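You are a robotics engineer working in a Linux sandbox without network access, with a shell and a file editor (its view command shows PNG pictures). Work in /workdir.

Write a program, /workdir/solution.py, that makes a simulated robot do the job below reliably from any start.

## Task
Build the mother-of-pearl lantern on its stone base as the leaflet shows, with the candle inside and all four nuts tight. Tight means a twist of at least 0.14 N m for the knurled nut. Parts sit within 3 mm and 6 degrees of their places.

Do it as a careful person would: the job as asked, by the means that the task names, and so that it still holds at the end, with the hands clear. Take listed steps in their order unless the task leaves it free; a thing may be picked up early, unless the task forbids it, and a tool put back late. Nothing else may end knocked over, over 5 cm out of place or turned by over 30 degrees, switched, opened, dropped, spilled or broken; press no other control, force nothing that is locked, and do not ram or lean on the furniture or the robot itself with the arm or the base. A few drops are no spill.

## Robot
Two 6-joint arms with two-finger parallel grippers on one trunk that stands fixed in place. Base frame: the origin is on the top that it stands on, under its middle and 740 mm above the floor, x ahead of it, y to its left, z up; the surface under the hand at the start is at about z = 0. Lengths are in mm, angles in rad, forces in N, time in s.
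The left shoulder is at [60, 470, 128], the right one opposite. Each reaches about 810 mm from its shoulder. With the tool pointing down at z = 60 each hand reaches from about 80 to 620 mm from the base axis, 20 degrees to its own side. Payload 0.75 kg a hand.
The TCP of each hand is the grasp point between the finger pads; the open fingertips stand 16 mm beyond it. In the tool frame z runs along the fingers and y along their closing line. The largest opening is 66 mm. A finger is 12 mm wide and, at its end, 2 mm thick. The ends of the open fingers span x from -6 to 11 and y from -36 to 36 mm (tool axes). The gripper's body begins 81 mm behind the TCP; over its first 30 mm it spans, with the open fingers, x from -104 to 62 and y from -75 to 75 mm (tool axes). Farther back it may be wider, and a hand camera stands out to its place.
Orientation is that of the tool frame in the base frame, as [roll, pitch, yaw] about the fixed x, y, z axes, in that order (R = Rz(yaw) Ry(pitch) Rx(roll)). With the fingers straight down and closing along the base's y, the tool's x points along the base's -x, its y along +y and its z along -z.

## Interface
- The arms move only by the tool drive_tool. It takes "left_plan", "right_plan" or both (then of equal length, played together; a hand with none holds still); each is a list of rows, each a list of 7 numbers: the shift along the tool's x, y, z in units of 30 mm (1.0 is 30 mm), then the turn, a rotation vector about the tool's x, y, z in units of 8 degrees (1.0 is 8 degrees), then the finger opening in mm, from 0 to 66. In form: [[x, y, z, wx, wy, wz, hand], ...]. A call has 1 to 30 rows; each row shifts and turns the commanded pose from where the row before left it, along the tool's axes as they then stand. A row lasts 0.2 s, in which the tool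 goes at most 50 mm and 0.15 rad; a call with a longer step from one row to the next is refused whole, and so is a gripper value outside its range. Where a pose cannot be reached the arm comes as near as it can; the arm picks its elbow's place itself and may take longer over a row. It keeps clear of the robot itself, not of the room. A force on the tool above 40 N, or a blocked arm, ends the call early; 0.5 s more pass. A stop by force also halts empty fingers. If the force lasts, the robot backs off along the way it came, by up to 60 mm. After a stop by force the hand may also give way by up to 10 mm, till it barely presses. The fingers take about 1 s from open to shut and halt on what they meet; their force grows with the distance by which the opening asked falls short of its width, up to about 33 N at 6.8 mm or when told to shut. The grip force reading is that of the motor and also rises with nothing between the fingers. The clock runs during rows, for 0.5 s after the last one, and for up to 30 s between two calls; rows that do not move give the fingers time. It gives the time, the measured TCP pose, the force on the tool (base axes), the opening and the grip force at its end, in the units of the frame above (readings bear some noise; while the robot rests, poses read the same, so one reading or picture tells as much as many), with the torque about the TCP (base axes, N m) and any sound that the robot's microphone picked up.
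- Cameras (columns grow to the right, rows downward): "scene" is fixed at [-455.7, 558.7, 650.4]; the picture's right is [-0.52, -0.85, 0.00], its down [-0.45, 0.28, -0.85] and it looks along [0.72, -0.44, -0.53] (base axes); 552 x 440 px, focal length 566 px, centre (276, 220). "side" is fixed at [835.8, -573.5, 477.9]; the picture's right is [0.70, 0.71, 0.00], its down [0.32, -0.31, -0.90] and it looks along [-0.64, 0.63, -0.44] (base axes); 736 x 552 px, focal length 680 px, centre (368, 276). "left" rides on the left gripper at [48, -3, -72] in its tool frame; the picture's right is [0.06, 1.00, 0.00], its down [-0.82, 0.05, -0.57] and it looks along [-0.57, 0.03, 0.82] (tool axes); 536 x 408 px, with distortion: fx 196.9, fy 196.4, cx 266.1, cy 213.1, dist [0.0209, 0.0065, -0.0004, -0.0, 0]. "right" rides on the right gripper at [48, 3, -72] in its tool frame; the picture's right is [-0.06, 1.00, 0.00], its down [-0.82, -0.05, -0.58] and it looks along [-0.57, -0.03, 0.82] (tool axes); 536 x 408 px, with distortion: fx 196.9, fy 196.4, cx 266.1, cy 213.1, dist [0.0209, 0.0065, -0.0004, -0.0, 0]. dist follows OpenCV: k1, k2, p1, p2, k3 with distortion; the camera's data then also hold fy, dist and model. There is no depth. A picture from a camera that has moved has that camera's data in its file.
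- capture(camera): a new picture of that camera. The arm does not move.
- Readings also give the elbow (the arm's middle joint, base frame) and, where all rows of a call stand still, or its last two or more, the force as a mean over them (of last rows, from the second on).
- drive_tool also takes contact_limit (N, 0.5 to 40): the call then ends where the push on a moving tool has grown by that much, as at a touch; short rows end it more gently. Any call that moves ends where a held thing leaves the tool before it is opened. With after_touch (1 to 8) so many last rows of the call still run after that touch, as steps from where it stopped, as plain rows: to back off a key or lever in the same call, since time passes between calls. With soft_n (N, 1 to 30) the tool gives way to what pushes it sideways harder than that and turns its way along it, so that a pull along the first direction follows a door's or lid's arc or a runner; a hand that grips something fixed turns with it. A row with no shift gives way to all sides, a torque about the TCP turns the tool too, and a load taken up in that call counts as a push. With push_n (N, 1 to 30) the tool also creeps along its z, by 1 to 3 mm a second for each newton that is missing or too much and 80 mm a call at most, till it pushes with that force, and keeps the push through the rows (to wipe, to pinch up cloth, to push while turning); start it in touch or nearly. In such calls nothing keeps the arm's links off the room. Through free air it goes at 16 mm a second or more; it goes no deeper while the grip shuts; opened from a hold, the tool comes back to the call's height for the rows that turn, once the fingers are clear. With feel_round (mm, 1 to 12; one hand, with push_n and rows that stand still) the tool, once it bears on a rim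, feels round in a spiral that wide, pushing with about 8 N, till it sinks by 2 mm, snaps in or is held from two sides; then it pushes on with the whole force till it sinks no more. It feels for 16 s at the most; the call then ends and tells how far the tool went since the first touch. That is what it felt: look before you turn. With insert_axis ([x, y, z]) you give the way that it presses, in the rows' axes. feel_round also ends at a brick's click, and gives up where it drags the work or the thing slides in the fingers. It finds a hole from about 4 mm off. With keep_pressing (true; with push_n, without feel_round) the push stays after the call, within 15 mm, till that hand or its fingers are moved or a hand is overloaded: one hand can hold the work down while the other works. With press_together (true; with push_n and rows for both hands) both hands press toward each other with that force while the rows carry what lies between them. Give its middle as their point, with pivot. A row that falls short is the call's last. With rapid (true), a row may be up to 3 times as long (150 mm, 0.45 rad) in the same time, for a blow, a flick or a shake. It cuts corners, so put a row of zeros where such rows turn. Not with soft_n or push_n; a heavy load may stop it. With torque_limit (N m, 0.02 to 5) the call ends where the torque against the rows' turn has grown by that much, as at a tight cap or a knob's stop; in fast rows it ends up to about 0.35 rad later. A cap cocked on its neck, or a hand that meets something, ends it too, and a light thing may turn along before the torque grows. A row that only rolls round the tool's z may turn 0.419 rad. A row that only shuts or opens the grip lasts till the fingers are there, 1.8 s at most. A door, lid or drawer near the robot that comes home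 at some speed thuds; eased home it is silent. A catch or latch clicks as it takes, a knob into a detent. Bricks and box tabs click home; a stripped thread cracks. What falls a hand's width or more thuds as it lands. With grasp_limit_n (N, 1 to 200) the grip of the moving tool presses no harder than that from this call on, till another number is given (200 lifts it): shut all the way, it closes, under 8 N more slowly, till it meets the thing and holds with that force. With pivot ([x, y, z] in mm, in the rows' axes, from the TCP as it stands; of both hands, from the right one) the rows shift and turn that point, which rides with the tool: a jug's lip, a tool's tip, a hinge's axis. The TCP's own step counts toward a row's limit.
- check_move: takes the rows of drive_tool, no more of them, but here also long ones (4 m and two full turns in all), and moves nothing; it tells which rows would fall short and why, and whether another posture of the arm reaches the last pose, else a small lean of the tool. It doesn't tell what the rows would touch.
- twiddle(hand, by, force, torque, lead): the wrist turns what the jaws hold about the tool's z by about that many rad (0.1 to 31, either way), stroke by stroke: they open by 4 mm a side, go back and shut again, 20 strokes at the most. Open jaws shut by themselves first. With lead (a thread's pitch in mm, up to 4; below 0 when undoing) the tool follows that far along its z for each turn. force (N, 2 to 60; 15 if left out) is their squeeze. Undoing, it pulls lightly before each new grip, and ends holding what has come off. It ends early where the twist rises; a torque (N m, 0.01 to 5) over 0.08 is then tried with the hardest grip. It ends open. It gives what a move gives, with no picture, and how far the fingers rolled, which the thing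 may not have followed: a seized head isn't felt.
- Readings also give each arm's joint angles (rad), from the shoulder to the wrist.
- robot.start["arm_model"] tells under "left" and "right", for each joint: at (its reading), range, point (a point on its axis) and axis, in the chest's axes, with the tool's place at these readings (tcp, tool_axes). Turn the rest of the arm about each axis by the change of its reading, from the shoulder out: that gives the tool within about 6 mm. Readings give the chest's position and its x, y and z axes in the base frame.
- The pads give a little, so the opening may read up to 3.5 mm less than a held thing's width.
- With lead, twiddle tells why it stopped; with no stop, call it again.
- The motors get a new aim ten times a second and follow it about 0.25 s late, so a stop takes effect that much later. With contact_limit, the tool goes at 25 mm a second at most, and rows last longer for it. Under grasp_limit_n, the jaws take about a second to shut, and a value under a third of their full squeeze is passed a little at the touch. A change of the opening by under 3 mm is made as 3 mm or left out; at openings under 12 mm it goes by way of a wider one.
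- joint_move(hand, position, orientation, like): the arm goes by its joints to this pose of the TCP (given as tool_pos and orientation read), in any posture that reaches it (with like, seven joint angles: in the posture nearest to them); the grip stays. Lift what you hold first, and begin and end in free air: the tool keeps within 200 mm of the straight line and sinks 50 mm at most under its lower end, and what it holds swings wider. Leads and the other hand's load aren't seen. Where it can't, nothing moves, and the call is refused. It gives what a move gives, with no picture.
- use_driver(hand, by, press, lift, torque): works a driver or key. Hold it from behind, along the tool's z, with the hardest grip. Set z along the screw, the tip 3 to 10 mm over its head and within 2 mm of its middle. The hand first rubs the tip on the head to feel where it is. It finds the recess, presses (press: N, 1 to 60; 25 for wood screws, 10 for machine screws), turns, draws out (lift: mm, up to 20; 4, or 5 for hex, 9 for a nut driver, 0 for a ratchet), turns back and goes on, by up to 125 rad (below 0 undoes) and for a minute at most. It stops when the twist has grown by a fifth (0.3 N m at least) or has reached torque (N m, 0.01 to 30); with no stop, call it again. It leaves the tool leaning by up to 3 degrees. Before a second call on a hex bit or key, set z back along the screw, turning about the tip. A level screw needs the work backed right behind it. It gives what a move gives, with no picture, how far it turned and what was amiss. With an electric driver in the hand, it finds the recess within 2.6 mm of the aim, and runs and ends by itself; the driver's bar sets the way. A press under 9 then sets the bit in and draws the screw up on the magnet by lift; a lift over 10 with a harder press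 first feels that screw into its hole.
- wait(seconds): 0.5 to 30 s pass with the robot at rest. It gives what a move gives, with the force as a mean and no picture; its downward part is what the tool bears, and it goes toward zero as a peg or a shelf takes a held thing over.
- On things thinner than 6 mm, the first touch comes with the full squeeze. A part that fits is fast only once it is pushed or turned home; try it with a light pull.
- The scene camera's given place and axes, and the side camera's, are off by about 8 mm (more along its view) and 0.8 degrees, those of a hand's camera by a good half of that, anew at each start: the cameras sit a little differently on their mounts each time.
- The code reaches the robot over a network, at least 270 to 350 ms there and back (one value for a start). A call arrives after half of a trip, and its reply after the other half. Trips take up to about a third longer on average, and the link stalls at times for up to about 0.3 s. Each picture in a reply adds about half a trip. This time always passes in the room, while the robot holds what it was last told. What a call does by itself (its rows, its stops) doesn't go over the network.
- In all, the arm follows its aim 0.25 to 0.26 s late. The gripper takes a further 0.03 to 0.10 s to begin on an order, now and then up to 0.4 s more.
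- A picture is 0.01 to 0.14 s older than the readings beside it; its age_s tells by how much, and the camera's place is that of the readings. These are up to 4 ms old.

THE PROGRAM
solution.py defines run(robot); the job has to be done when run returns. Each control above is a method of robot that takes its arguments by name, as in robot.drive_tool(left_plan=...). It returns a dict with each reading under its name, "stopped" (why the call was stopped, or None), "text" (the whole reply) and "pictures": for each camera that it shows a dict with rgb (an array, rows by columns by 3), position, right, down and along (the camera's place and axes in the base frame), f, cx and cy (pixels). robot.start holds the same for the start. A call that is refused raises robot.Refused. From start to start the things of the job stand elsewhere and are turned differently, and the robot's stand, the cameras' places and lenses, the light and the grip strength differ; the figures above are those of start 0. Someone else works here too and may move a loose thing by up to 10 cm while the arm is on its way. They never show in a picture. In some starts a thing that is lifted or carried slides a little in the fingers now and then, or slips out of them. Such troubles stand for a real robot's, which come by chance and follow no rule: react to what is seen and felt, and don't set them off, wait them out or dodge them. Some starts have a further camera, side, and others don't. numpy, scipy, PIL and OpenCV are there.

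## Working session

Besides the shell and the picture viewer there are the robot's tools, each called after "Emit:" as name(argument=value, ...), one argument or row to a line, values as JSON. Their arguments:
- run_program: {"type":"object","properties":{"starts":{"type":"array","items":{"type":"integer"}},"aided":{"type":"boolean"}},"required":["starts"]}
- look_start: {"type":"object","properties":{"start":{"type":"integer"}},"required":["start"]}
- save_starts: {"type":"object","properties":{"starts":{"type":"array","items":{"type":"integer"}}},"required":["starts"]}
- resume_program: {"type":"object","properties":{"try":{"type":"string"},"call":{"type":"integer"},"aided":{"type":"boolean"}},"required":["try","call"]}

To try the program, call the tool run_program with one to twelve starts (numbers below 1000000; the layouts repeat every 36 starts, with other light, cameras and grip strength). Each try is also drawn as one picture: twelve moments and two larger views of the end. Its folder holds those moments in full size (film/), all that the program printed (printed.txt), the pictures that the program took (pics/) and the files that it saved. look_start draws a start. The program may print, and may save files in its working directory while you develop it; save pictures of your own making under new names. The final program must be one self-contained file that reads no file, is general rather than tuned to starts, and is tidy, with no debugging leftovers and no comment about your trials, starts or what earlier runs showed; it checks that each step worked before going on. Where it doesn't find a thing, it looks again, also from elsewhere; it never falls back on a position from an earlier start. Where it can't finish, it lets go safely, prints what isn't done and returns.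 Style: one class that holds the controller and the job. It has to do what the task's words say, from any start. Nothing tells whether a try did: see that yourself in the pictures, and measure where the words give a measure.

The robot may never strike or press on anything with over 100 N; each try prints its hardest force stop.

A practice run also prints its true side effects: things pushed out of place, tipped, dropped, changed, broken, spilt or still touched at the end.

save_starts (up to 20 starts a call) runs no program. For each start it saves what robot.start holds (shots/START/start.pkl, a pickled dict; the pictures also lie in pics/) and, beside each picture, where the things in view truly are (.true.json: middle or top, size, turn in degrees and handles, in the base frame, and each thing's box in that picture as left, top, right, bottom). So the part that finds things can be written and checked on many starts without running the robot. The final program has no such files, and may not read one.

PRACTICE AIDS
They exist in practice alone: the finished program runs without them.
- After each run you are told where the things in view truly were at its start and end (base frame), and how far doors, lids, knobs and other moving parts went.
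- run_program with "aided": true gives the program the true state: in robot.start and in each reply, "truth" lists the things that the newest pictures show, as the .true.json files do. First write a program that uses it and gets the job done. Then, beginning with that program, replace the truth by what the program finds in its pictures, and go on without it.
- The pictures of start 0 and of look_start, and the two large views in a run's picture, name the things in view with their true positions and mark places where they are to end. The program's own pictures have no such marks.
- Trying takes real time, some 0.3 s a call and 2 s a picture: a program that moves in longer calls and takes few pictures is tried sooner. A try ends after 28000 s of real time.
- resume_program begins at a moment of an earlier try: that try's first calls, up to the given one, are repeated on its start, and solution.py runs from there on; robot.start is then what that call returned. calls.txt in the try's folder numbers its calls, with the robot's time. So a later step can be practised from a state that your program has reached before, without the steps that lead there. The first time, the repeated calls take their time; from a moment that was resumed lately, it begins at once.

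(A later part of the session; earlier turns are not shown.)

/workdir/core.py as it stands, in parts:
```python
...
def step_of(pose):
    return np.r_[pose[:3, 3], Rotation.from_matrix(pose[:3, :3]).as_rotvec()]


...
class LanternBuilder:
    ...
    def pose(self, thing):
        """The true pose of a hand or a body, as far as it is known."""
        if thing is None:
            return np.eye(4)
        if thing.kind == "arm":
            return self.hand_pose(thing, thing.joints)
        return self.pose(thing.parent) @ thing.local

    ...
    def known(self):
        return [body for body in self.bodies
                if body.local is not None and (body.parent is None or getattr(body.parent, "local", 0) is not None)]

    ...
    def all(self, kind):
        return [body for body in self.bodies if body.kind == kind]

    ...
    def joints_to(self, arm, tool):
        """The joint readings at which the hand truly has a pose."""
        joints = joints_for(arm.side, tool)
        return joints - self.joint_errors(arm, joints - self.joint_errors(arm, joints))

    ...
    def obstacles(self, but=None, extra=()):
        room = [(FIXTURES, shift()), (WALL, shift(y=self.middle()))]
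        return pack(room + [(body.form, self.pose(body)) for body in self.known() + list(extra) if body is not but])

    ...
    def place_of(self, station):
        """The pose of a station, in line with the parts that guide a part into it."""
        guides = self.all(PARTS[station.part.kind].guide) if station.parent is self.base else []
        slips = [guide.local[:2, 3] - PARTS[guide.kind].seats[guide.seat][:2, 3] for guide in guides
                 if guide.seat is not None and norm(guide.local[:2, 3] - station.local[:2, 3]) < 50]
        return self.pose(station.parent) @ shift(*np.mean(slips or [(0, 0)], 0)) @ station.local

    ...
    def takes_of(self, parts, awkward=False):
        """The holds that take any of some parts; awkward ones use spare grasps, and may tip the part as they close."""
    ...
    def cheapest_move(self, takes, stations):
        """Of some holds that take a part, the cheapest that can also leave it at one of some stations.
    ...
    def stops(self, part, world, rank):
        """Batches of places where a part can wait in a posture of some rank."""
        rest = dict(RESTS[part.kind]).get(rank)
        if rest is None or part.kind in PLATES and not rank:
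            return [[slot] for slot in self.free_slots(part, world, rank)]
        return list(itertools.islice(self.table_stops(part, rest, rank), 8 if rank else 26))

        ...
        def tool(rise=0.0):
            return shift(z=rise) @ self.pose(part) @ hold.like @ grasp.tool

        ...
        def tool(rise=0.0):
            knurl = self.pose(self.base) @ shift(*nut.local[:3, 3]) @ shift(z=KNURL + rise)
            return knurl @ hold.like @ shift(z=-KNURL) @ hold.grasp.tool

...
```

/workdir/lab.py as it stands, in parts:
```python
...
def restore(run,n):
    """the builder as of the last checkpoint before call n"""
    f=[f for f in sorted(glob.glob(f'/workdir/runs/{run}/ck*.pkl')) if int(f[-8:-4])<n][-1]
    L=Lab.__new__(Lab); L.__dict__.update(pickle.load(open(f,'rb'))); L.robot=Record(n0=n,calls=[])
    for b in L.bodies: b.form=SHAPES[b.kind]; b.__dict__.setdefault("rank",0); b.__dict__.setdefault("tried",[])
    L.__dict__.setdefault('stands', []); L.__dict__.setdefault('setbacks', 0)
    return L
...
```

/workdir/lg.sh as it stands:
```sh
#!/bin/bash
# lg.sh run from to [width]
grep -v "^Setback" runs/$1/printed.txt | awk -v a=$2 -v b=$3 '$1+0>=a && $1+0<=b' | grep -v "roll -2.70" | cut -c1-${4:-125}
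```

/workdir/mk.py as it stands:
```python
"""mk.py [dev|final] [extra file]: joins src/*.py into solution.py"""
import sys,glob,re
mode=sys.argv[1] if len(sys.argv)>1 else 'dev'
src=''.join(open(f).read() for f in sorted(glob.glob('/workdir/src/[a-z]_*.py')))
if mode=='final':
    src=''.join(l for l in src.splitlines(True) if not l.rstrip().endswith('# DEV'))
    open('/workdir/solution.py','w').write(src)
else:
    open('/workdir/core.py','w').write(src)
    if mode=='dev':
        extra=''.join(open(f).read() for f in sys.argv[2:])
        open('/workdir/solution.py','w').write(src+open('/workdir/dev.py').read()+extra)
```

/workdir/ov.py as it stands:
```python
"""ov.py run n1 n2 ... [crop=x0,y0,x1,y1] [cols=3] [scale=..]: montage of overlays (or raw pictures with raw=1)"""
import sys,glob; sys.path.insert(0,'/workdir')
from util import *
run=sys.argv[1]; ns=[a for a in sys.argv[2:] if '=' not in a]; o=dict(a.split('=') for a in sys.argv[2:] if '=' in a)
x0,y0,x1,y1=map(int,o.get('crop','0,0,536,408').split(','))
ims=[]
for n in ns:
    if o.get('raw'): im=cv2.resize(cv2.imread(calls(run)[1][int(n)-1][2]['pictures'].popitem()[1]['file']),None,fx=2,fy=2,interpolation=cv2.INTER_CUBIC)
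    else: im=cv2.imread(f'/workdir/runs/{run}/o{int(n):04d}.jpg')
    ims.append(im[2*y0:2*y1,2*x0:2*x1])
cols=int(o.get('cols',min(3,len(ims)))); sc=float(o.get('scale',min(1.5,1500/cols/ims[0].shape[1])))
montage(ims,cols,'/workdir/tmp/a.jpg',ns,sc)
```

```bash
cd /workdir; grep -E "nut at|roll 2.70|tight at|LEAVE nut" runs/023_start127/printed.txt | cut -c1-120 | awk '{print}' | sed -n 1,140p
```

```text
 675 LEAVE nut 4 right tilt -0 [ 376. -141.  145.] seat 1 q [0.79 0.34 1.32 0.02 1.51 0.02] cost 0.7 drop 0
 685   roll 2.70 -> 2.684 20.7 [6.4, 5.1, 12.9] twist 0.06 
 696   nut at 6.5 share 0.74 [  2.5   0.3 -27.9] base (330.0 -99.3 0.0 | 0.0 0.0 0.2)
 698   nut at 6.1 share 0.66 [ 0.2  0.9 -1.6] base (329.7 -99.4 0.0 | 0.0 0.0 -0.1)
 701   roll 2.70 -> 2.688 20.7 [-2.9, -2.1, -0.8] twist 0.07 
 704   nut at 5.6 share 0.71 [ 0.4  0.3 -2.7] base (329.4 -99.8 0.0 | 0.0 0.0 -0.4)
 707   roll 2.70 -> 2.691 20.7 [-1.8, -1.1, 0.2] twist 0.04 
 710   nut at 4.9 share 0.66 [ 0.1  0.4 -4.4] base (329.3 -100.1 0.0 | 0.0 0.0 -0.6)
 712   nut at 4.7 share 0.69 [-0.5 -0.2 -0.2] base (329.2 -100.1 0.0 | 0.0 0.0 -0.8)
 715   roll 2.70 -> 2.693 20.7 [0.0, -2.9, -0.3] twist 0.02 
 718   nut at 4.1 share 0.68 [-0.3 -1.  -1.8] base (328.9 -100.7 0.0 | 0.0 0.0 -1.0)
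 721   roll 2.70 -> 2.691 20.7 [-6.0, -6.9, -2.9] twist 0.06 
 724   nut at 3.1 share 0.70 [-0.3 -0.5 -3.5] base (328.8 -101.1 0.0 | 0.0 0.0 -1.2)
 727   roll 2.70 -> 2.688 20.7 [-2.1, -3.6, 0.7] twist 0.00 
 730   nut at 2.2 share 0.71 [-0.3 -0.4 -5. ] base (328.7 -101.4 0.0 | 0.0 0.0 -1.4)
 732   nut at 2.0 share 0.70 [ 0.1  0.2 -2. ] base (328.6 -101.4 0.0 | 0.0 0.0 -1.5)
 735   roll 2.70 -> 2.686 20.7 [-7.2, -7.0, -4.5] twist 0.06 
 738   nut at 1.3 share 0.73 [-0.  -0.2 -3.3] base (328.4 -101.7 0.0 | 0.0 0.0 -1.7)
 741   roll 2.70 -> -2.279 20.7 [-5.8, -4.7, -0.4] twist -0.16 STOP
 751   tight at 1.1, twist 0.257 base (328.5 -101.9 0.0 | 0.0 0.0 -1.8)
 761 LEAVE nut 3 right tilt -0 [374. -59. 145.] seat 2 q [ 0.9   0.61  0.88  0.02  1.68 -0.08] cost 0.5 drop 0
 770   roll 2.70 -> 2.690 20.7 [-7.7, -10.1, -14.9] twist -0.02 
 781   nut at 5.5 share 0.54 [  0.1   1.6 -27.1] base (328.4 -101.8 0.0 | 0.0 0.0 -2.3)
 783   nut at 5.5 share 0.74 [ 0.3  1.3 -3.2] base (328.3 -101.8 0.0 | 0.0 0.0 -2.3)
 786   roll 2.70 -> 2.686 20.7 [-9.2, -10.6, -6.5] twist 0.06 
 789   nut at 4.9 share 0.72 [ 0.1  1.4 -2.7] base (328.2 -101.8 0.0 | 0.0 0.0 -2.3)
 792   roll 2.70 -> 2.691 20.7 [1.3, 0.8, -0.6] twist 0.07 
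 795   nut at 4.0 share 0.74 [-0.5 -0.1 -4.9] base (328.6 -102.3 0.0 | 0.0 0.0 -2.5)
 797   nut at 4.0 share 0.62 [-0.7  0.7  2.3] base (328.6 -102.5 0.0 | 0.0 0.0 -2.6)
 800   roll 2.70 -> 2.688 20.7 [8.0, 7.5, 2.8] twist 0.07 
 803   nut at 2.9 share 0.59 [-0.4 -1.2 -0.8] base (329.3 -103.4 0.0 | 0.0 0.0 -2.8)
 806   roll 2.70 -> 2.688 20.7 [7.3, 5.4, 1.5] twist 0.03 
 809   nut at 2.1 share 0.72 [-0.4 -1.1 -2.2] base (329.7 -104.0 0.0 | 0.0 0.0 -3.1)
 812   roll 2.70 -> 2.688 20.7 [-1.5, -2.5, -0.3] twist 0.04 
 815   nut at 1.3 share 0.69 [-0.4  0.1 -3.1] base (330.0 -104.5 0.0 | 0.0 0.0 -3.4)
 820   roll 2.70 -> 2.688 20.7 [-4.4, -5.3, -0.2] twist 0.09 
 823   nut at 0.4 share 0.74 [-0.2 -0.4 -6.7] base (330.4 -105.1 0.0 | 0.0 0.0 -3.7)
 825   nut at 0.3 share 0.60 [-0.5  0.7  1.5] base (330.6 -105.3 0.0 | 0.0 0.0 -4.0)
 828   roll 2.70 -> -2.229 20.7 [7.9, 10.2, 6.0] twist -0.14 STOP
 837   tight at 0.4, twist 0.252 base (330.8 -105.6 0.0 | 0.0 0.0 -4.3)
 846 LEAVE nut 2 right tilt -0 [ 283. -145.  145.] seat 0 q [0.95 0.13 1.62 0.02 1.42 0.02] cost 0.8 drop 0
 858   roll 2.70 -> 2.686 20.4 [3.6, 4.0, 14.6] twist 0.11 
 869   nut at 5.7 share 0.85 [  0.7  -1.1 -21.6] base (329.9 -106.6 0.0 | 0.0 0.0 -5.4)
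 871   nut at 5.6 share 0.98 [ 2.2 -1.2  3.6] base (329.7 -106.8 0.0 | 0.0 0.0 -5.4)
 873   nut at 5.6 share 0.97 [ 1.9 -1.   4. ] base (329.7 -106.7 0.0 | 0.0 0.0 -5.4)
 875   nut at 5.7 share 0.96 [ 1.2 -0.6  3.8] base (329.7 -106.7 0.0 | 0.0 0.0 -5.4)
 880   roll 2.70 -> 2.693 20.4 [-3.7, -2.6, -3.0] twist 0.06 
 883   nut at 5.0 share 0.98 [2.8 0.8 3. ] base (329.3 -106.3 0.0 | 0.0 0.0 -5.5)
 885   nut at 5.0 share 1.04 [2.8 0.9 2.7] base (329.0 -106.2 0.0 | 0.0 0.0 -5.7)
 887   nut at 5.0 share 1.02 [2.3 1.1 1.4] base (328.9 -106.2 0.0 | 0.0 0.0 -5.8)
 889   nut at 5.0 share 1.05 [1.8 0.8 1.4] base (328.9 -106.1 0.0 | 0.0 0.0 -5.9)
 894   roll 2.70 -> 2.690 20.4 [-3.7, 3.1, 0.5] twist 0.04 
 897   nut at 4.5 share 0.90 [4.  3.5 0.9] base (328.1 -105.5 0.0 | 0.0 0.0 -6.1)
 899   nut at 4.3 share 0.99 [2.1 1.1 0.4] base (327.9 -105.4 0.0 | 0.0 0.0 -6.2)
 901   nut at 4.2 share 0.98 [1.6 0.7 0.3] base (327.6 -105.3 0.0 | 0.0 0.0 -6.3)
 904   roll 2.70 -> 2.688 20.4 [-5.1, 0.8, -0.9] twist 0.05 
 907   nut at 3.4 share 0.12 [ 2.4 -1.5 -0.2] base (327.6 -105.3 0.0 | 0.0 0.0 -6.3)
 909   nut at 3.4 share 0.15 [ 0.8 -0.5 -0.4] base (327.6 -105.3 0.0 | 0.0 0.0 -6.3)
 912   roll 2.70 -> 2.686 20.7 [-8.9, -7.9, -2.5] twist 0.07 
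 915   nut at 2.5 share 0.96 [ 3.1  1.5 -0.7] base (326.5 -104.7 0.0 | 0.0 0.0 -6.6)
 917   nut at 2.4 share 1.02 [0.9 0.7 0.5] base (326.3 -104.6 0.0 | 0.0 0.0 -6.7)
 920   roll 2.70 -> 2.693 20.7 [-1.0, 1.6, -0.7] twist 0.01 
 923   nut at 1.7 share 0.82 [2.4 2.1 0.7] base (325.7 -104.1 0.0 | 0.0 0.0 -7.0)
 925   nut at 1.6 share 1.02 [0.8 0.6 0.3] base (325.6 -103.8 0.0 | 0.0 0.0 -7.1)
 930   roll 2.70 -> 2.690 20.7 [-1.1, 6.3, 0.6] twist 0.06 
 933   nut at 0.7 share 0.11 [ 2.1 -1.8  0. ] base (325.6 -103.8 0.0 | 0.0 0.0 -7.1)
 935   nut at 0.7 share 0.14 [ 0.6 -1.2  1.6] base (325.6 -103.8 0.0 | 0.0 0.0 -7.1)
 938   roll 2.70 -> -1.932 20.7 [-1.7, -2.5, 0.2] twist -0.21 STOP
 948   tight at 1.2, twist 0.270 base (325.4 -102.8 0.0 | 0.0 0.0 -7.4)
 959 LEAVE nut 1 right tilt 0 [287. -53. 145.] seat 3 q [ 1.05  0.41  1.21  0.02  1.55 -0.09] cost 0.4 drop 0
 967   roll 2.70 -> 2.690 20.7 [1.9, 3.8, 7.7] twist 0.06 
 978   nut at 5.7 share 0.72 [  0.1   0.1 -25.5] base (323.2 -101.5 0.0 | 0.0 0.0 -9.0)
 980   nut at 5.8 share 0.91 [ 1.  -0.4 -1.5] base (323.1 -101.4 0.0 | 0.0 0.0 -9.1)
 983   roll 2.70 -> 2.684 20.7 [-0.5, 1.4, -0.2] twist 0.08 
 986   nut at 5.0 share 0.99 [ 1.8 -0.4 -2.4] base (322.8 -101.3 0.0 | 0.0 0.0 -9.2)
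 988   nut at 5.0 share 0.96 [0.7 0.  0.8] base (322.8 -101.2 0.0 | 0.0 0.0 -9.2)
 991   roll 2.70 -> 2.688 20.7 [-0.1, 0.8, 0.5] twist 0.07 
 994   nut at 4.2 share 0.94 [ 1.9  0.3 -0.4] base (322.4 -100.9 0.0 | 0.0 0.0 -9.3)
 996   nut at 4.2 share 0.94 [-1.1  0.9  1.2] base (322.3 -100.8 0.0 | 0.0 0.0 -9.4)
 999   roll 2.70 -> 2.683 20.7 [-1.9, -1.6, 0.6] twist 0.04 
1002   nut at 3.5 share 0.90 [ 0.5  1.5 -0.8] base (321.6 -100.6 0.0 | 0.0 0.0 -9.3)
1005   roll 2.70 -> 2.691 20.7 [2.4, 6.3, 3.2] twist 0.07 
1008   nut at 2.6 share 0.89 [ 1.6  0.3 -2.5] base (321.4 -100.7 0.0 | 0.0 0.0 -9.3)
1011   roll 2.70 -> 2.684 20.7 [-4.6, -4.2, -1.3] twist 0.05 
1014   nut at 1.4 share 0.92 [ 1.7  1.3 -4.6] base (320.6 -100.1 0.0 | 0.0 0.0 -9.6)
1016   nut at 1.5 share 0.85 [0.3 0.1 2.7] base (320.3 -100.0 0.0 | 0.0 0.0 -9.8)
1018   nut at 1.5 share 0.88 [-0.2  0.2  0.7] base (320.2 -99.6 0.0 | 0.0 0.0 -9.9)
1023   roll 2.70 -> 2.690 20.4 [-0.9, -1.5, 0.5] twist 0.06 
1026   nut at 0.7 share 0.85 [ 0.8 -1.  -0.3] base (320.1 -99.6 0.0 | 0.0 0.0 -10.0)
1029   roll 2.70 -> -2.260 20.4 [4.5, 10.1, 6.4] twist -0.16 STOP
1037   tight at 0.6, twist 0.254 base (320.2 -99.6 0.0 | 0.0 0.0 -10.0)
```

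```bash
cd /workdir; echo 137; ./lg.sh 023_start137 815 880 150; echo 137b;  ./lg.sh 023_start137 960 1030 150; echo 131; ./lg.sh 023_start131 848 900 150; ./lg.sh 023_start131 966 1040 150
```

```text
137
 815   tight at 0.5, twist 0.273 base (331.4 -4.5 0.0 | 0.0 0.0 1.8)
 816 TAKE nut 1 right tilt 0 [ 189. -301.    0.] seat None q [ 0.91 -0.19  2.55  0.02  0.79 -0.13] cost 0.0 drop 0
 819 confirm 0.6948538891085936 0.6948538891085936
 821 take miss [2.9 0.5 2.6] [-0.   0.7 -0.4] share 0.84
 823 take miss [-3.7  0.2 -1.9] [ 0.  -0.6  0. ] share 0.84
 825 take miss [ 0.8  0.7 -0.2] [-0.   0.  -0.5] share 0.84
 826 gripped 20.7 of 22.0 33.1
 828 held (-2.5 -0.0 -0.2 | 0.2 0.1 0.0) share 0.69
 828 LEAVE nut 1 right tilt 0 [377. -47. 145.] seat 1 q [0.92 0.64 0.82 0.03 1.69 0.11] cost 0.6 drop 0
 833   to 13.5: (1.0 0.3 12.7 | -0.1 -0.4 0.1) share 0.56 (0.1 -0.0 -0.1 | -0.0 0.4 0.0)
 835   to 4.0: (0.2 0.1 6.8 | -0.4 -0.6 0.2) share 0.58 (-0.0 0.0 -0.4 | -0.2 0.9 0.0)
 836   roll 2.70 -> 0.400 20.7 [-5.6, -8.4, -5.9] twist -0.04 STOP
 839 STOP stopped in row 3 (right hand): the force on the tool passed its limit at 40 N (the readings are from after the stop); the commanded pose is 
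 841 TROUBLE the right arm was stopped: stopped in row 3 (right hand): the force on the tool passed its limit at 40 N (the readings are from after the
 842 STOP stopped in row 5 (right hand): the force on the tool passed its limit at 40 N (the readings are from after the stop); the commanded pose is 
 844 TROUBLE the right arm was stopped: stopped in row 5 (right hand): the force on the tool passed its limit at 40 N (the readings are from after the
 844 LEAVE nut 1 right tilt -0 [377. -47. 145.] seat 1 q [0.92 0.65 0.8  0.03 1.7  0.37] cost 0.8 drop 0
 849   to 13.5: (1.2 0.7 6.0 | 0.5 -0.9 0.1) share 0.57 (0.2 -0.1 -0.4 | -0.1 0.1 0.0)
 851   to 13.5: (1.3 0.5 5.5 | 0.4 -1.1 0.1) share 0.58 (0.1 -0.1 -0.3 | -0.1 0.2 0.0)
 853   to 13.5: (1.3 0.4 5.5 | 0.4 -1.2 -0.1) share 0.56 (0.0 -0.0 -0.2 | -0.0 0.2 0.0)
 855   to 4.0: (1.2 0.4 5.3 | 0.1 -1.0 0.0) share 0.57 (-0.1 -0.0 -0.3 | -0.1 1.2 0.0)
 856   roll 2.70 -> 2.693 20.7 [14.5, 17.8, 2.5] twist 0.06 
 859   pulled (-0.2 1.8 4.5 | 0.7 -2.2 51.5)
 862 left (0.0 0.0 5.5 | 0.0 -0.1 154.0) share 0.79
 867   nut at 5.3 share 0.62 [ -0.7  -0.1 -25.1] base (333.2 -6.6 0.0 | 0.0 0.0 1.3)
 869   nut at 5.3 share 0.65 [-1.   0.3  0.5] base (333.1 -6.7 0.0 | 0.0 0.0 1.4)
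 872   roll 2.70 -> 2.693 20.7 [5.7, 3.3, 0.2] twist 0.08 
 875   nut at 4.8 share 0.63 [-1.5 -1.2  3.4] base (333.5 -6.9 0.0 | 0.0 0.0 1.3)
 877   nut at 4.8 share 0.72 [ 0.3 -1.3  1.9] base (333.6 -7.0 0.0 | 0.0 0.0 1.3)
 880   roll 2.70 -> 2.691 20.7 [4.0, 2.5, 0.2] twist 0.04 
137b
 964   nut at 6.3 share 0.81 [ -0.4   0.7 -28.9] base (334.4 -7.0 0.0 | 0.0 0.0 1.3)
 966   nut at 6.1 share 0.89 [-1.3  1.  -3.6] base (334.5 -7.0 0.0 | 0.0 0.0 1.3)
 969   roll 2.70 -> 2.684 20.7 [8.6, -11.6, 5.6] twist 0.08 
 972   nut at 5.8 share 0.32 [-0.3  2.7 -4.3] base (334.7 -6.4 0.0 | 0.0 0.0 1.4)
 974   nut at 5.8 share 0.75 [1.2 2.3 0. ] base (334.8 -5.8 0.0 | 0.0 0.0 1.6)
 976   nut at 5.6 share 0.85 [1.1 0.9 1.3] base (334.9 -5.4 0.0 | 0.0 0.0 1.7)
 979   roll 2.70 -> 2.686 20.7 [2.8, -4.8, -0.3] twist 0.06 
 982   nut at 4.8 share 0.77 [-0.   1.4  2.8] base (334.9 -5.2 0.0 | 0.0 0.0 1.8)
 984   nut at 4.7 share 0.83 [0.1 1.2 2.4] base (334.9 -5.1 0.0 | 0.0 0.0 1.9)
 987   roll 2.70 -> 2.690 20.7 [-3.1, 6.5, -1.5] twist 0.08 
 990   nut at 4.1 share 0.73 [-0.1  1.   1.8] base (334.7 -4.7 0.0 | 0.0 0.0 2.1)
 993   roll 2.70 -> 2.686 20.7 [-14.9, 20.7, -11.8] twist 0.07 
 996   nut at 3.5 share 0.76 [-0.   1.   3.7] base (334.7 -4.1 0.0 | 0.0 0.0 2.2)
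 998   nut at 3.2 share 0.75 [-0.8  0.6 -0.6] base (334.8 -3.8 0.0 | 0.0 0.0 2.3)
1001   roll 2.70 -> 2.684 20.3 [3.0, -3.8, 0.3] twist 0.05 
1004   nut at 3.3 share 0.52 [-1.2  1.7 -0.2] base (334.8 -3.1 0.0 | 0.0 0.0 2.5)
1006   nut at 3.2 share 0.51 [-0.6  0.9  0. ] base (334.9 -2.8 0.0 | 0.0 0.0 2.6)
1009   roll 2.70 -> 2.688 20.3 [-1.4, 3.2, -0.2] twist 0.07 
1012   nut at 2.6 share 0.58 [-1.4  1.4  0.5] base (334.9 -2.5 0.0 | 0.0 0.0 2.7)
1014   nut at 2.2 share 0.69 [-0.7  0.5  0.2] base (335.0 -2.4 0.0 | 0.0 0.0 2.8)
1017   roll 2.70 -> -2.253 20.7 [8.3, -11.9, 9.0] twist -0.24 STOP
1019   roll -2.23 -> -2.248 20.7 [5.5, -7.2, 2.3] twist 0.23 
1020   roll -2.20 -> -2.222 20.7 [-7.4, 11.5, -2.6] twist 0.29 
1021   roll -2.18 -> -2.204 20.7 [0.4, -2.8, 0.4] twist 0.28 
1022   roll -2.15 -> -2.178 20.7 [-11.2, 15.0, -6.1] twist 0.30 
1025   tight at 2.1, twist 0.276 base (334.9 -2.2 0.0 | 0.0 0.0 3.0)
1026 TAKE cowl 1 left tilt 12 [522. 394.   0.] seat None q [-0.17  0.37  1.71  0.02  0.88  0.15] cost 0.0 drop 0
1029 confirm 0.7091100023265432 0.7091100023265432
131
 848   tight at 0.9, twist 0.240 base (326.5 7.9 0.0 | 0.0 0.0 0.3)
 849 TAKE nut 2 right tilt 0 [ 148. -166.    0.] seat None q [ 1.3   0.12  2.18 -0.04  0.85 -0.07] cost 0.0 drop 0
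 854 confirm 0.7547409956419376 0.7547409956419376
 856 take miss [-1.3 -0.1 -1.4] [ 0.3 -0.1 -0.2] share 0.70
 857 gripped 20.7 of 22.0 22.2
 859 held (1.1 -0.1 1.3 | -0.0 -0.0 -0.0) share 0.62
 859 LEAVE nut 2 right tilt -0 [283. -36. 145.] seat 0 q [ 1.11  0.48  1.1  -0.05  1.57 -0.01] cost 0.2 drop 0
 864   to 13.5: (0.8 -0.6 12.2 | 0.2 -0.1 -0.4) share 0.53 (0.1 -0.0 -0.1 | -0.1 0.1 -0.0)
 866   to 4.0: (0.1 0.1 6.1 | -0.1 0.1 -0.5) share 0.53 (-0.1 0.0 -0.0 | -0.1 0.2 -0.0)
 867   roll 2.70 -> 2.695 20.7 [2.0, 4.5, -2.6] twist 0.03 
 870   pulled (5.6 2.5 5.5 | 0.3 -1.5 50.5)
 873 left (0.0 0.0 5.5 | 0.0 0.0 145.7) share 0.09
 873 TROUBLE the nut is not where it was left
 882 discover nut 2 [281. -41. 150.] [ 0. -0.  1.] rank 0 [0.43, 0.47, 0.44]
 891 discover nut 2 [281. -43. 150.] [-0. -0.  1.] rank 0 [0.61, 0.61, 0.49]
 895   nut at 5.2 share 0.74 [ -0.5  -0.9 -26.3] base (322.5 2.6 0.0 | 0.0 0.0 2.2)
 897   nut at 5.2 share 0.85 [-0.8  0.5 -2.7] base (322.4 2.4 0.0 | 0.0 0.0 2.2)
 900   roll 2.70 -> 2.688 20.7 [-4.5, -10.2, -1.5] twist 0.07 
 966   tight at -0.3, twist 0.252 base (320.1 -1.5 0.0 | 0.0 0.0 3.1)
 967 TAKE nut 1 right tilt 0 [ 541. -357.    0.] seat None q [ 0.25  0.61  1.38 -0.04  1.17 -0.09] cost 0.0 drop 0
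 971 confirm 0.7132112512231095 0.7132112512231095
 973 take miss [-1.2 -0.7  0.4] [ 0.1  0.3 -0. ] share 0.71
 974 gripped 20.7 of 22.0 21.9
 976 held (1.0 0.1 -2.1 | 0.2 -0.9 0.0) share 0.56
 976 LEAVE nut 1 right tilt -1 [366. -43. 145.] seat 1 q [ 0.96  0.66  0.8  -0.03  1.7   0.84] cost 1.7 drop 0
 982   to 13.5: (2.4 -0.9 8.6 | -0.5 17.1 -0.6) share 0.49 (9.1 0.0 -4.1 | -0.3 -17.1 -0.2)
 984   to 13.5: (38.2 15.5 -2.8 | 1.1 -2.0 -0.1) share 0.41 (0.7 -0.1 0.6 | -0.1 -1.7 0.0)
 985 STOP out of reach [346. -70. 164.]
 987 TROUBLE the right arm was stopped: out of reach
 988 STOP out of reach [346. -70. 164.]
 990 TROUBLE the right arm was stopped: out of reach
 990 LEAVE nut 1 right tilt 19 [120. -40.   0.] seat None q [ 1.46  0.26  2.01 -0.1   0.56  0.13] cost 0.0 drop 0
 995   to 5.0: (1.6 0.2 6.2 | 0.3 1.5 0.3) share 0.45 (0.8 -0.1 -0.2 | 0.2 -1.6 -0.0)
 997   to -1.5: (1.6 0.5 -1.5 | 0.3 2.2 0.1) share 0.50 (1.0 -0.1 -0.4 | 0.5 -2.3 -0.1)
1000 left (1.9 0.4 0.0 | 0.0 0.0 -0.0) share 0.33
1000 TAKE nut 1 right tilt 0 [120. -38.   0.] seat None q [ 1.45  0.44  1.68 -0.05  1.03  0.07] cost 0.0 drop 0
1003 confirm 0.4237824172887555 0.4237824172887555
1003 TROUBLE the nut is not where it was
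1012 discover nut 1 [120. -45.   0.] [0. 0. 1.] rank 0 [0.45, 0.41, 0.39]
1012 discover nut 1 [130. -40.  11.] [-0.94 -0.35  0.  ] rank 1 [0.63, 0.49, 0.51]
1012 discover nut 1 [118. -54.   6.] [0.17 0.91 0.38] rank 1 [0.74, 0.61, 0.62]
1021 discover nut 1 [121. -47.   0.] [0. 0. 1.] rank 0 [0.41, 0.33, 0.21]
1021 discover nut 1 [118. -56.  11.] [0.18 0.98 0.  ] rank 1 [0.63, 0.65, 0.37]
1021 discover nut 1 [118. -54.   6.] [0.18 0.91 0.38] rank 1 [0.83, 0.79, 0.68]
1021 discover nut 1 [118. -54.   6.] [0.17 0.91 0.38] rank 1 [0.83, 0.82, 0.65]
1021 TAKE nut 1 right tilt 30 [118. -54.   6.] seat None q [ 1.43  0.92  0.95 -0.02  1.93 -0.01] cost 0.3 drop 0
1024 confirm 0.899864245987406 0.899864245987406
1026 take miss [0.6 0.1 1.5] [ 0.4  0.4 -0.4] share 0.92
1027 gripped 20.7 of 22.0 22.1
1029 held (-0.8 -0.1 -2.0 | -0.3 0.8 0.2) share 0.72
1029 LEAVE nut 1 right tilt 31 [100.  80.   0.] seat None q [ 1.39  0.57  1.55  0.52  0.68 -1.16] cost 0.2 drop 0
1034   to 5.0: (0.0 -0.5 4.8 | 0.4 0.3 -0.2) share 0.55 (0.2 0.0 -0.5 | 0.2 -0.2 -0.1)
1036   to -1.5: (1.0 -1.0 0.8 | 0.0 -0.2 -0.0) share 0.50 (0.1 0.0 -0.4 | 0.2 0.2 -0.1)
1039 left (1.9 -1.3 0.0 | 0.0 0.0 -0.0) share 1.01
1039 TAKE nut 1 right tilt 0 [100.  82.   0.] seat None q [ 1.51  0.83  0.96 -0.04  1.35 -0.12] cost 0.0 drop 0
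```

```bash
cd /workdir; echo 111; ./lg.sh 023_start111 811 900 150; echo 109;  ./lg.sh 023_start109 926 960 150; echo 120; ./lg.sh 023_start120 613 645 150; echo 110; ./lg.sh 023_start110 760 850 150
```

```text
111
 811   tight at -0.0, twist 0.258 base (333.9 -101.7 0.0 | 0.0 0.0 -0.7)
 812 TAKE nut 3 right tilt 0 [  75. -206.    0.] seat None q [ 1.51 -0.03  2.37  0.01  0.83 -0.12] cost 0.0 drop 0
 815 confirm 0.8682983178818398 0.8682983178818398
 817 take miss [-1.5  0.4 -0.9] [-0.1 -0.1 -0. ] share 0.73
 818 gripped 20.4 of 22.0 33.2
 820 held (0.7 0.1 0.3 | -0.2 -0.4 0.0) share 0.63
 820 LEAVE nut 3 right tilt -0 [ 289. -145.  145.] seat 0 q [ 0.95  0.15  1.58  0.01  1.44 -0.15] cost 0.3 drop 0
 825   to 13.5: (-1.0 -0.5 13.3 | -0.2 -0.1 0.2) share 0.50 (-0.0 0.0 0.1 | -0.1 0.1 0.0)
 827   to 4.0: (-0.8 0.0 7.9 | -0.3 0.6 0.3) share 0.50 (-0.0 0.1 0.0 | -0.1 -0.1 0.0)
 829   wiggle 4.0: (-0.2 -0.6 8.1 | -0.6 0.5 0.1) share 0.53 (-0.1 0.1 0.1 | -0.2 0.0 0.0)
 830   roll 2.70 -> 2.688 20.4 [-2.2, -5.4, 1.0] twist 0.03 
 833   pulled (-4.9 -0.7 16.0 | 0.8 1.0 52.7)
 836   to 16.5: (1.0 1.4 15.3 | -0.1 0.1 0.4) share 0.59 (-0.2 0.1 0.3 | -0.3 -0.3 0.0)
 838   to 13.5: (-0.7 -1.2 15.6 | -0.3 -0.3 0.4) share 0.56 (0.1 -0.0 -0.2 | 0.0 0.6 0.0)
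 840   to 13.5: (-0.7 -0.2 13.1 | -0.1 -0.1 0.1) share 0.55 (0.1 -0.0 -0.2 | 0.0 0.3 -0.0)
 842   to 4.0: (-0.6 -0.5 8.1 | -0.1 0.4 0.2) share 0.55 (-0.0 -0.0 0.0 | -0.0 0.2 -0.0)
 844   wiggle 4.0: (0.2 1.8 5.9 | 0.1 -0.9 0.3) share 0.49 (-0.1 -0.1 -0.5 | -0.1 1.1 -0.0)
 845   roll 2.70 -> 2.688 20.4 [-5.2, -11.5, 1.4] twist 0.00 
 848   pulled (-0.5 3.0 6.5 | 1.9 -2.3 53.4)
 851 left (0.0 0.0 5.5 | 0.0 0.0 153.8) share 0.17
 851 TROUBLE the nut is not where it was left
109
 926   tight at 0.4, twist 0.253 base (325.3 -101.8 0.0 | 0.0 0.0 -1.7)
 927 TAKE nut 3 right tilt 0 [60. 99.  0.] seat None q [ 1.57  0.9   0.83  0.01  1.42 -0.04] cost 0.0 drop 0
 930 confirm 0.35257449603744595 0.35257449603744595
 930 TROUBLE the nut is not where it was
 942 discover nut 3 [ 61. 100.   0.] [0. 0. 1.] rank 0 [1.04, 1.1, 1.04]
 951 discover nut 3 [ 61. 101.   0.] [0. 0. 1.] rank 0 [0.72, 0.83, 0.94]
 951 TAKE nut 3 right tilt 0 [ 61. 101.   0.] seat None q [ 1.56  0.91  0.81  0.01  1.43 -0.04] cost 2.0 drop 0
 957 confirm 0.9193004661512026 0.9193004661512026
 959 take miss [1.4 0.1 1.3] [-0.   0.1  0.1] share 1.13
 960 gripped 20.6 of 22.0 33.2
120
 613   tight at 0.6, twist 0.260 base (322.4 104.5 0.0 | 0.0 0.0 0.4)
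 614 TAKE nut 2 left tilt 0 [185. 149.   0.] seat None q [-1.19  0.18  2.07 -0.03  0.86  1.44] cost 0.2 drop 0
 618 confirm 0.25191813371995225 0.25191813371995225
 618 TROUBLE the nut is not where it was
 627 discover nut 2 [187. 146.   0.] [0. 0. 1.] rank 0 [1.19, 1.16, 1.15]
 636 discover nut 2 [187. 146.   0.] [0. 0. 1.] rank 0 [1.01, 1.03, 1.21]
 636 TAKE nut 2 left tilt 0 [187. 146.   0.] seat None q [-1.19  0.19  2.06 -0.03  0.86  1.44] cost 2.2 drop 0
 639 confirm 1.0140384500666144 1.0140384500666144
 641 take miss [0.  0.3 0.1] [ 0.3 -0.1  0.3] share 0.83
 642 gripped 20.6 of 22.0 29.6
 644 held (0.3 0.1 -2.0 | 0.1 -0.1 0.0) share 0.78
 644 LEAVE nut 2 left tilt -0 [366. 148. 145.] seat 2 q [-0.8   0.3   1.37 -0.03  1.44 -0.02] cost 1.1 drop 0
110
 761 left (-0.1 0.9 1.0 | -0.3 -0.0 -0.6) share 0.69
 762 left (-0.3 0.9 0.7 | -0.3 0.2 -0.6) share 1.02
 762 TAKE frame 1 right tilt 0 [ 305. -512.   14.] seat None q [-0.02 -0.17  2.48  0.04  0.84 -0.5 ] cost 0.0 drop 0
 767 confirm 0.6781102149236107 0.6781102149236107
 769 take miss [ 0.3 -0.1 -2.6] [ 0.2 -0.2  0. ] share 0.59
 771 take miss [ 0.7 -0.1 -1.3] [ 0.1 -0.   0.1] share 0.58
 772 gripped 33.2 of 35.0 25.4
 774 held (-0.9 -0.5 0.8 | -0.2 0.1 0.2) share 0.57
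 774 LEAVE frame 1 right tilt 0 [283. -51. 135.] seat 0 q [ 1.16  0.35  1.34  0.04  1.46 -0.48] cost 0.0 drop 0
 779   to 23.5: (0.9 1.6 22.1 | 0.1 0.1 0.2) share 0.63 (0.0 0.0 -0.0 | -0.0 -0.0 0.0)
 781   to 23.5: (-0.1 1.5 22.9 | 0.1 0.3 0.2) share 0.63 (-0.0 0.0 0.0 | 0.0 0.0 0.0)
 783   to 23.5: (2.3 -0.1 23.8 | -0.3 -0.3 0.2) share 0.64 (0.0 0.0 -0.0 | 0.0 -0.0 0.0)
 785   to 13.5: (1.1 1.0 17.9 | -0.9 0.1 0.6) share 0.61 (0.2 -0.1 0.3 | -0.6 -0.6 0.1)
 787   wiggle 13.5: (-0.3 0.8 12.5 | -0.7 0.8 0.2) share 0.59 (0.2 -0.1 0.3 | -0.8 -0.6 0.2)
 789   to -2.0: (0.5 -0.4 1.4 | -0.8 0.2 0.3) share 0.63 (0.1 -0.1 0.2 | -0.8 -0.0 0.1)
 791   wiggle -2.0: (0.8 0.0 1.5 | -0.9 0.1 -0.1) share 0.62 (0.3 -0.1 0.1 | -0.7 -0.4 -0.0)
 793   to 26.5: (-0.4 0.8 23.2 | -0.5 0.5 0.2) share 0.62 (0.1 -0.1 0.2 | -0.6 -0.4 0.1)
 795   to 23.5: (0.2 1.2 23.7 | 0.0 0.1 0.1) share 0.62 (0.0 0.0 -0.0 | 0.0 -0.0 -0.0)
 797   to 13.5: (0.2 0.7 12.4 | 0.0 0.1 0.1) share 0.62 (0.0 0.0 0.0 | 0.0 -0.0 -0.0)
 799   to -2.0: (1.3 0.1 3.7 | -0.5 0.4 0.1) share 0.35 (0.5 -0.1 1.2 | -0.3 -0.7 -0.1)
 801   wiggle -2.0: (0.8 0.1 2.3 | -0.9 0.4 0.0) share 0.39 (0.3 -0.1 1.4 | -0.8 -0.8 -0.1)
 803   to 26.5: (-0.5 0.2 27.6 | -2.2 0.8 0.0) share 0.54 (0.1 -0.4 1.4 | -2.3 -0.7 -0.1)
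 805   to 23.5: (-0.0 1.3 23.2 | -0.8 -0.0 0.4) share 0.59 (-0.0 -0.2 -0.3 | -0.6 0.2 0.0)
 807   to 23.5: (-0.4 0.8 22.5 | -0.2 0.2 0.2) share 0.59 (0.0 -0.1 -0.1 | -0.2 0.1 0.0)
 809   to 13.5: (0.8 -0.7 12.7 | -0.0 -0.0 0.1) share 0.60 (0.0 -0.1 -0.1 | -0.1 0.0 0.0)
 811   to -2.0: (0.8 -1.1 8.6 | -0.2 0.0 -0.1) share 0.59 (0.4 -0.1 -0.2 | 0.2 -0.9 0.0)
 813   wiggle -2.0: (0.6 -0.9 8.5 | -0.3 0.2 0.1) share 0.59 (0.4 -0.0 0.1 | 0.3 -1.1 -0.1)
 815   to 26.5: (-1.0 0.9 24.1 | 0.6 1.2 0.2) share 0.58 (0.2 -0.0 0.2 | 0.3 -0.9 0.0)
 815 TROUBLE the frame does not go in
 816 LEAVE frame 1 right tilt 2 [100. 120.   0.] seat None q [ 1.53  0.91  0.83  0.1   1.42 -0.64] cost 0.1 drop 0
 821   to 5.0: (0.9 -0.2 5.7 | 0.1 0.0 0.2) share 0.58 (-0.1 0.0 0.1 | 0.1 -0.0 0.1)
 823   to -1.5: (0.5 0.2 0.3 | 0.2 0.0 0.3) share 0.55 (-0.1 0.0 0.1 | 0.2 -0.0 0.1)
 826 left (0.8 0.2 0.0 | 0.0 0.0 0.2) share 0.69
 826 TAKE frame 1 right tilt 0 [ 99. 121.   0.] seat None q [ 1.56  0.92  0.8   0.04  1.43 -0.6 ] cost 0.0 drop 0
 829 confirm 0.7013910225287792 0.7013910225287792
 831 take miss [-0.1  0.6  1.2] [-0.1  0.2 -0. ] share 0.62
 832 gripped 33.2 of 35.0 25.3
 834 held (0.6 -0.5 -1.3 | 0.0 -0.1 0.0) share 0.61
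 834 LEAVE frame 1 right tilt -0 [282. -51. 135.] seat 0 q [ 1.16  0.35  1.34  0.04  1.46 -0.47] cost 0.0 drop 0
 839   to 23.5: (-0.8 0.2 22.7 | 0.1 0.1 -0.0) share 0.61 (0.0 0.0 0.0 | 0.0 -0.0 -0.0)
 841   to 13.5: (-1.1 0.5 11.8 | -0.0 0.0 0.0) share 0.60 (0.0 0.0 0.0 | 0.0 0.0 0.0)
 843   to -2.0: (0.1 0.6 0.6 | -0.2 0.1 0.1) share 0.61 (0.2 0.0 -0.0 | 0.0 -0.5 -0.1)
 846 left (-0.1 0.6 0.6 | 0.2 0.1 0.5) share 0.66
 846 TAKE nut 4 right tilt 0 [  59. -172.    0.] seat None q [ 1.56  0.05  2.26  0.04  0.84 -0.07] cost 0.0 drop 0
 849 confirm 0.9081181274678599 0.9081181274678599
```

```bash
cd /workdir; grep -H -B1 -A3 "is not where it was$" runs/0[12]*/printed.txt | grep -E "TROUBLE|discover" | cut -c1-130 | awk -F/ '{print $2 $3}' | head -90; ls runs/023_start110 | grep -v -E "^ck|^o[0-9]"
```

```text
019_start49printed.txt: 896 TROUBLE the nut is not where it was
019_start49printed.txt- 905 discover nut 1 [ 172. -134.    0.] rank 0 worth 0.54 [0.82, 0.56, 0.53]
019_start49printed.txt- 905 discover nut 1 [ 161. -135.   11.] rank 1 worth 0.71 [0.89, 0.58, 0.44]
019_start49printed.txt- 905 discover nut 1 [ 172. -133.   22.] rank 2 worth 0.51 [0.69, 0.59, 0.57]
019_start49printed.txt: 917 TROUBLE the nut is not where it was
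019_start49printed.txt- 926 discover nut 1 [ 172. -133.    0.] rank 0 worth 0.62 [0.79, 0.82, 0.69]
019_start49printed.txt- 926 discover nut 1 [ 178. -141.   11.] rank 1 worth 0.69 [0.73, 0.7, 0.5]
019_start49printed.txt- 926 discover nut 1 [ 174. -130.   22.] rank 2 worth 0.62 [0.64, 0.73, 0.51]
019_start49printed.txt: 938 TROUBLE the nut is not where it was
019_start49printed.txt- 947 discover nut 1 [ 172. -133.    0.] rank 0 worth 0.61 [0.81, 0.77, 0.83]
019_start49printed.txt- 947 discover nut 1 [ 168. -122.   11.] rank 1 worth 0.61 [0.75, 0.76, 0.49]
019_start49printed.txt- 947 discover nut 1 [ 175. -131.   22.] rank 2 worth 0.61 [0.53, 0.6, 0.58]
019_start49printed.txt: 959 TROUBLE the nut is not where it was
019_start49printed.txt- 968 discover nut 1 [ 172. -133.    0.] rank 0 worth 0.62 [0.78, 0.75, 0.75]
019_start49printed.txt- 968 discover nut 1 [ 177. -140.   11.] rank 1 worth 0.70 [0.77, 0.7, 0.56]
019_start49printed.txt- 968 discover nut 1 [ 175. -131.   22.] rank 2 worth 0.63 [0.54, 0.55, 0.53]
019_start49printed.txt:1080 TROUBLE the nut is not where it was
019_start49printed.txt-1089 discover nut 1 [ 172. -132.    0.] rank 0 worth 0.59 [0.77, 0.79, 0.75]
019_start49printed.txt-1089 discover nut 1 [ 179. -140.   11.] rank 1 worth 0.66 [0.68, 0.56, 0.74]
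019_start49printed.txt-1089 discover nut 1 [ 175. -130.   22.] rank 2 worth 0.61 [0.51, 0.69, 0.54]
020_start49printed.txt: 896 TROUBLE the nut is not where it was
020_start49printed.txt- 905 discover nut 1 [ 172. -134.    0.] [0. 0. 1.] rank 0 [0.84, 0.58, 0.43]
020_start49printed.txt- 905 discover nut 1 [ 176. -144.   11.] [-0.38  0.93  0.  ] rank 1 [0.76, 0.64, 0.54]
020_start49printed.txt- 905 discover nut 1 [ 181. -140.   11.] [-0.73  0.68  0.  ] rank 1 [0.8, 0.79, 0.84]
021_start75printed.txt: 125 TROUBLE the candle is not where it was
021_start75printed.txt- 134 discover candle 1 [ 101. -164.    0.] [0. 0. 1.] rank 0 [0.7, 0.72, 0.69]
021_start75printed.txt- 143 discover candle 1 [ 101. -163.    0.] [0. 0. 1.] rank 0 [0.62, 0.71, 0.64]
021_start82printed.txt: 225 TROUBLE the post is not where it was
021_start82printed.txt- 234 discover post 4 [106. -84.   0.] [0. 0. 1.] rank 0 [0.36, 0.38, 0.28]
021_start82printed.txt- 243 TROUBLE the post is not to be seen
021_start82printed.txt: 264 TROUBLE the post is not where it was
021_start82printed.txt- 273 discover post 4 [106. -87.   0.] [0. 0. 1.] rank 0 [0.35, 0.23, 0.38]
021_start82printed.txt- 282 TROUBLE the post is not to be seen
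021_start82printed.txt: 303 TROUBLE the post is not where it was
021_start82printed.txt- 312 discover post 4 [101. -86.   0.] [0. 0. 1.] rank 0 [0.35, 0.37, 0.32]
021_start82printed.txt- 321 discover post 4 [105. -83.   0.] [0. 0. 1.] rank 0 [0.37, 0.2, 0.32]
021_start82printed.txt: 324 TROUBLE the post is not where it was
021_start82printed.txt- 333 discover post 4 [105. -88.   0.] [0. 0. 1.] rank 0 [0.37, 0.23, 0.35]
021_start82printed.txt- 342 discover post 4 [103. -87.   0.] [0. 0. 1.] rank 0 [0.33, 0.18, 0.35]
021_start82printed.txt: 346 TROUBLE the post is not where it was
021_start82printed.txt- 356 discover post 4 [102. -87.   0.] [0. 0. 1.] rank 0 [0.36, 0.3, 0.32]
021_start82printed.txt- 365 discover post 4 [105. -86.   0.] [0. 0. 1.] rank 0 [0.32, 0.32, 0.25]
021_start82printed.txt: 368 TROUBLE the post is not where it was
021_start82printed.txt- 377 discover post 4 [ 99. -86.   0.] [0. 0. 1.] rank 0 [0.35, 0.45, 0.35]
021_start82printed.txt- 386 discover post 4 [104. -83.   0.] [0. 0. 1.] rank 0 [0.35, 0.24, 0.33]
021_start82printed.txt: 389 TROUBLE the post is not where it was
021_start82printed.txt- 398 discover post 4 [105. -88.   0.] [0. 0. 1.] rank 0 [0.35, 0.24, 0.35]
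021_start82printed.txt- 407 discover post 4 [101. -84.   0.] [0. 0. 1.] rank 0 [0.61, 0.6, 0.6]
021_start90printed.txt: 812 TROUBLE the nut is not where it was
021_start91printed.txt:  59 TROUBLE the cup is not where it was
021_start91printed.txt-  68 discover cup 1 [ 83. 181.   0.] [0. 0. 1.] rank 0 [0.64, 0.63, 0.33]
021_start91printed.txt-  77 discover cup 1 [ 83. 181.   0.] [0. 0. 1.] rank 0 [0.67, 0.64, 0.56]
021_start92printed.txt:1109 TROUBLE the cowl is not where it was
021_start92printed.txt-1118 discover cowl 1 [406. 389.   0.] [0. 0. 1.] rank 0 [0.78, 0.81, 0.8]
021_start92printed.txt-1127 discover cowl 1 [406. 389.   0.] [0. 0. 1.] rank 0 [0.69, 0.73, 0.71]
023_start109printed.txt: 930 TROUBLE the nut is not where it was
023_start109printed.txt- 942 discover nut 3 [ 61. 100.   0.] [0. 0. 1.] rank 0 [1.04, 1.1, 1.04]
023_start109printed.txt- 951 discover nut 3 [ 61. 101.   0.] [0. 0. 1.] rank 0 [0.72, 0.83, 0.94]
023_start110printed.txt:  59 TROUBLE the cup is not where it was
023_start110printed.txt-  68 discover cup 1 [146. 286.   0.] [0. 0. 1.] rank 0 [0.63, 0.69, 0.86]
023_start110printed.txt-  77 discover cup 1 [146. 286.   0.] [0. 0. 1.] rank 0 [0.59, 0.69, 0.77]
023_start120printed.txt: 618 TROUBLE the nut is not where it was
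023_start120printed.txt- 627 discover nut 2 [187. 146.   0.] [0. 0. 1.] rank 0 [1.19, 1.16, 1.15]
023_start120printed.txt- 636 discover nut 2 [187. 146.   0.] [0. 0. 1.] rank 0 [1.01, 1.03, 1.21]
023_start127printed.txt:  82 TROUBLE the cup is not where it was
023_start127printed.txt-  94 discover cup 1 [204.  54.   0.] [0. 0. 1.] rank 0 [0.61, 0.52, 0.3]
023_start127printed.txt- 103 discover cup 1 [203.  54.   0.] [0. 0. 1.] rank 0 [0.65, 0.61, 0.56]
023_start131printed.txt:  77 TROUBLE the nut is not where it was
023_start131printed.txt:1003 TROUBLE the nut is not where it was
023_start131printed.txt-1012 discover nut 1 [120. -45.   0.] [0. 0. 1.] rank 0 [0.45, 0.41, 0.39]
023_start131printed.txt-1012 discover nut 1 [130. -40.  11.] [-0.94 -0.35  0.  ] rank 1 [0.63, 0.49, 0.51]
calls.pkl
calls.txt
film
film.png
moves.pkl
pics
printed.txt
solution.py
```

```bash
cd /workdir; python mk.py core; cat > tmp/d115.py <<'E'
from lab import *
L=restore('023_start115',927)
for b in L.known():
    if b.parent is None: print(b.name, L.pose(b)[:3,3].round(), np.degrees(step_of(L.pose(b))[3:]).round(), b.rank)
part=[b for b in L.all('nut') if b.rank][0]
takes=L.takes_of([part])
print(len(takes))
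for t in takes: print(t.arm.side, np.degrees(np.arctan2(t.grasp.tool[0,2],-t.grasp.tool[2,2])).round(), t.cost, L.joints_to(t.arm,L.place_of(t.station)@t.like@t.grasp.tool).round(2))
world=L.obstacles(part)
for rank in (0,1,2):
    bs=L.stops(part,world,rank)
    print(rank,[(L.place_of(b[0])[:2,3].round().tolist(), sum(bool(L.cheapest_move(takes,[s])) for s in b)) for b in bs[:8]])
E
PYTHONPATH=. python tmp/d115.py; python ov.py 023_start115 911 914 917 920 923 926 cols=3 raw=1
```

```text
Traceback (most recent call last):
  File "/workdir/tmp/d115.py", line 1, in <module>
    from lab import *
  File "/workdir/lab.py", line 5, in <module>
    exec(compile(open('/workdir/core.py').read(),'/workdir/core.py','exec'),core.__dict__); exec(compile(open('/workdir/dev.py').read(),'/workdir/dev.py','exec'),core.__dict__)
    ~~~~^^^^^^^^^^^^^^^^^^^^^^^^^^^^^^^^^^^^^^^^^^^^^^^^^^^^^^^^^^^^^^^^^^^^^^^^^^^^^^^^^^
  File "/workdir/core.py", line 11, in <module>
    import cv2
ModuleNotFoundError: No module named 'cv2'
```

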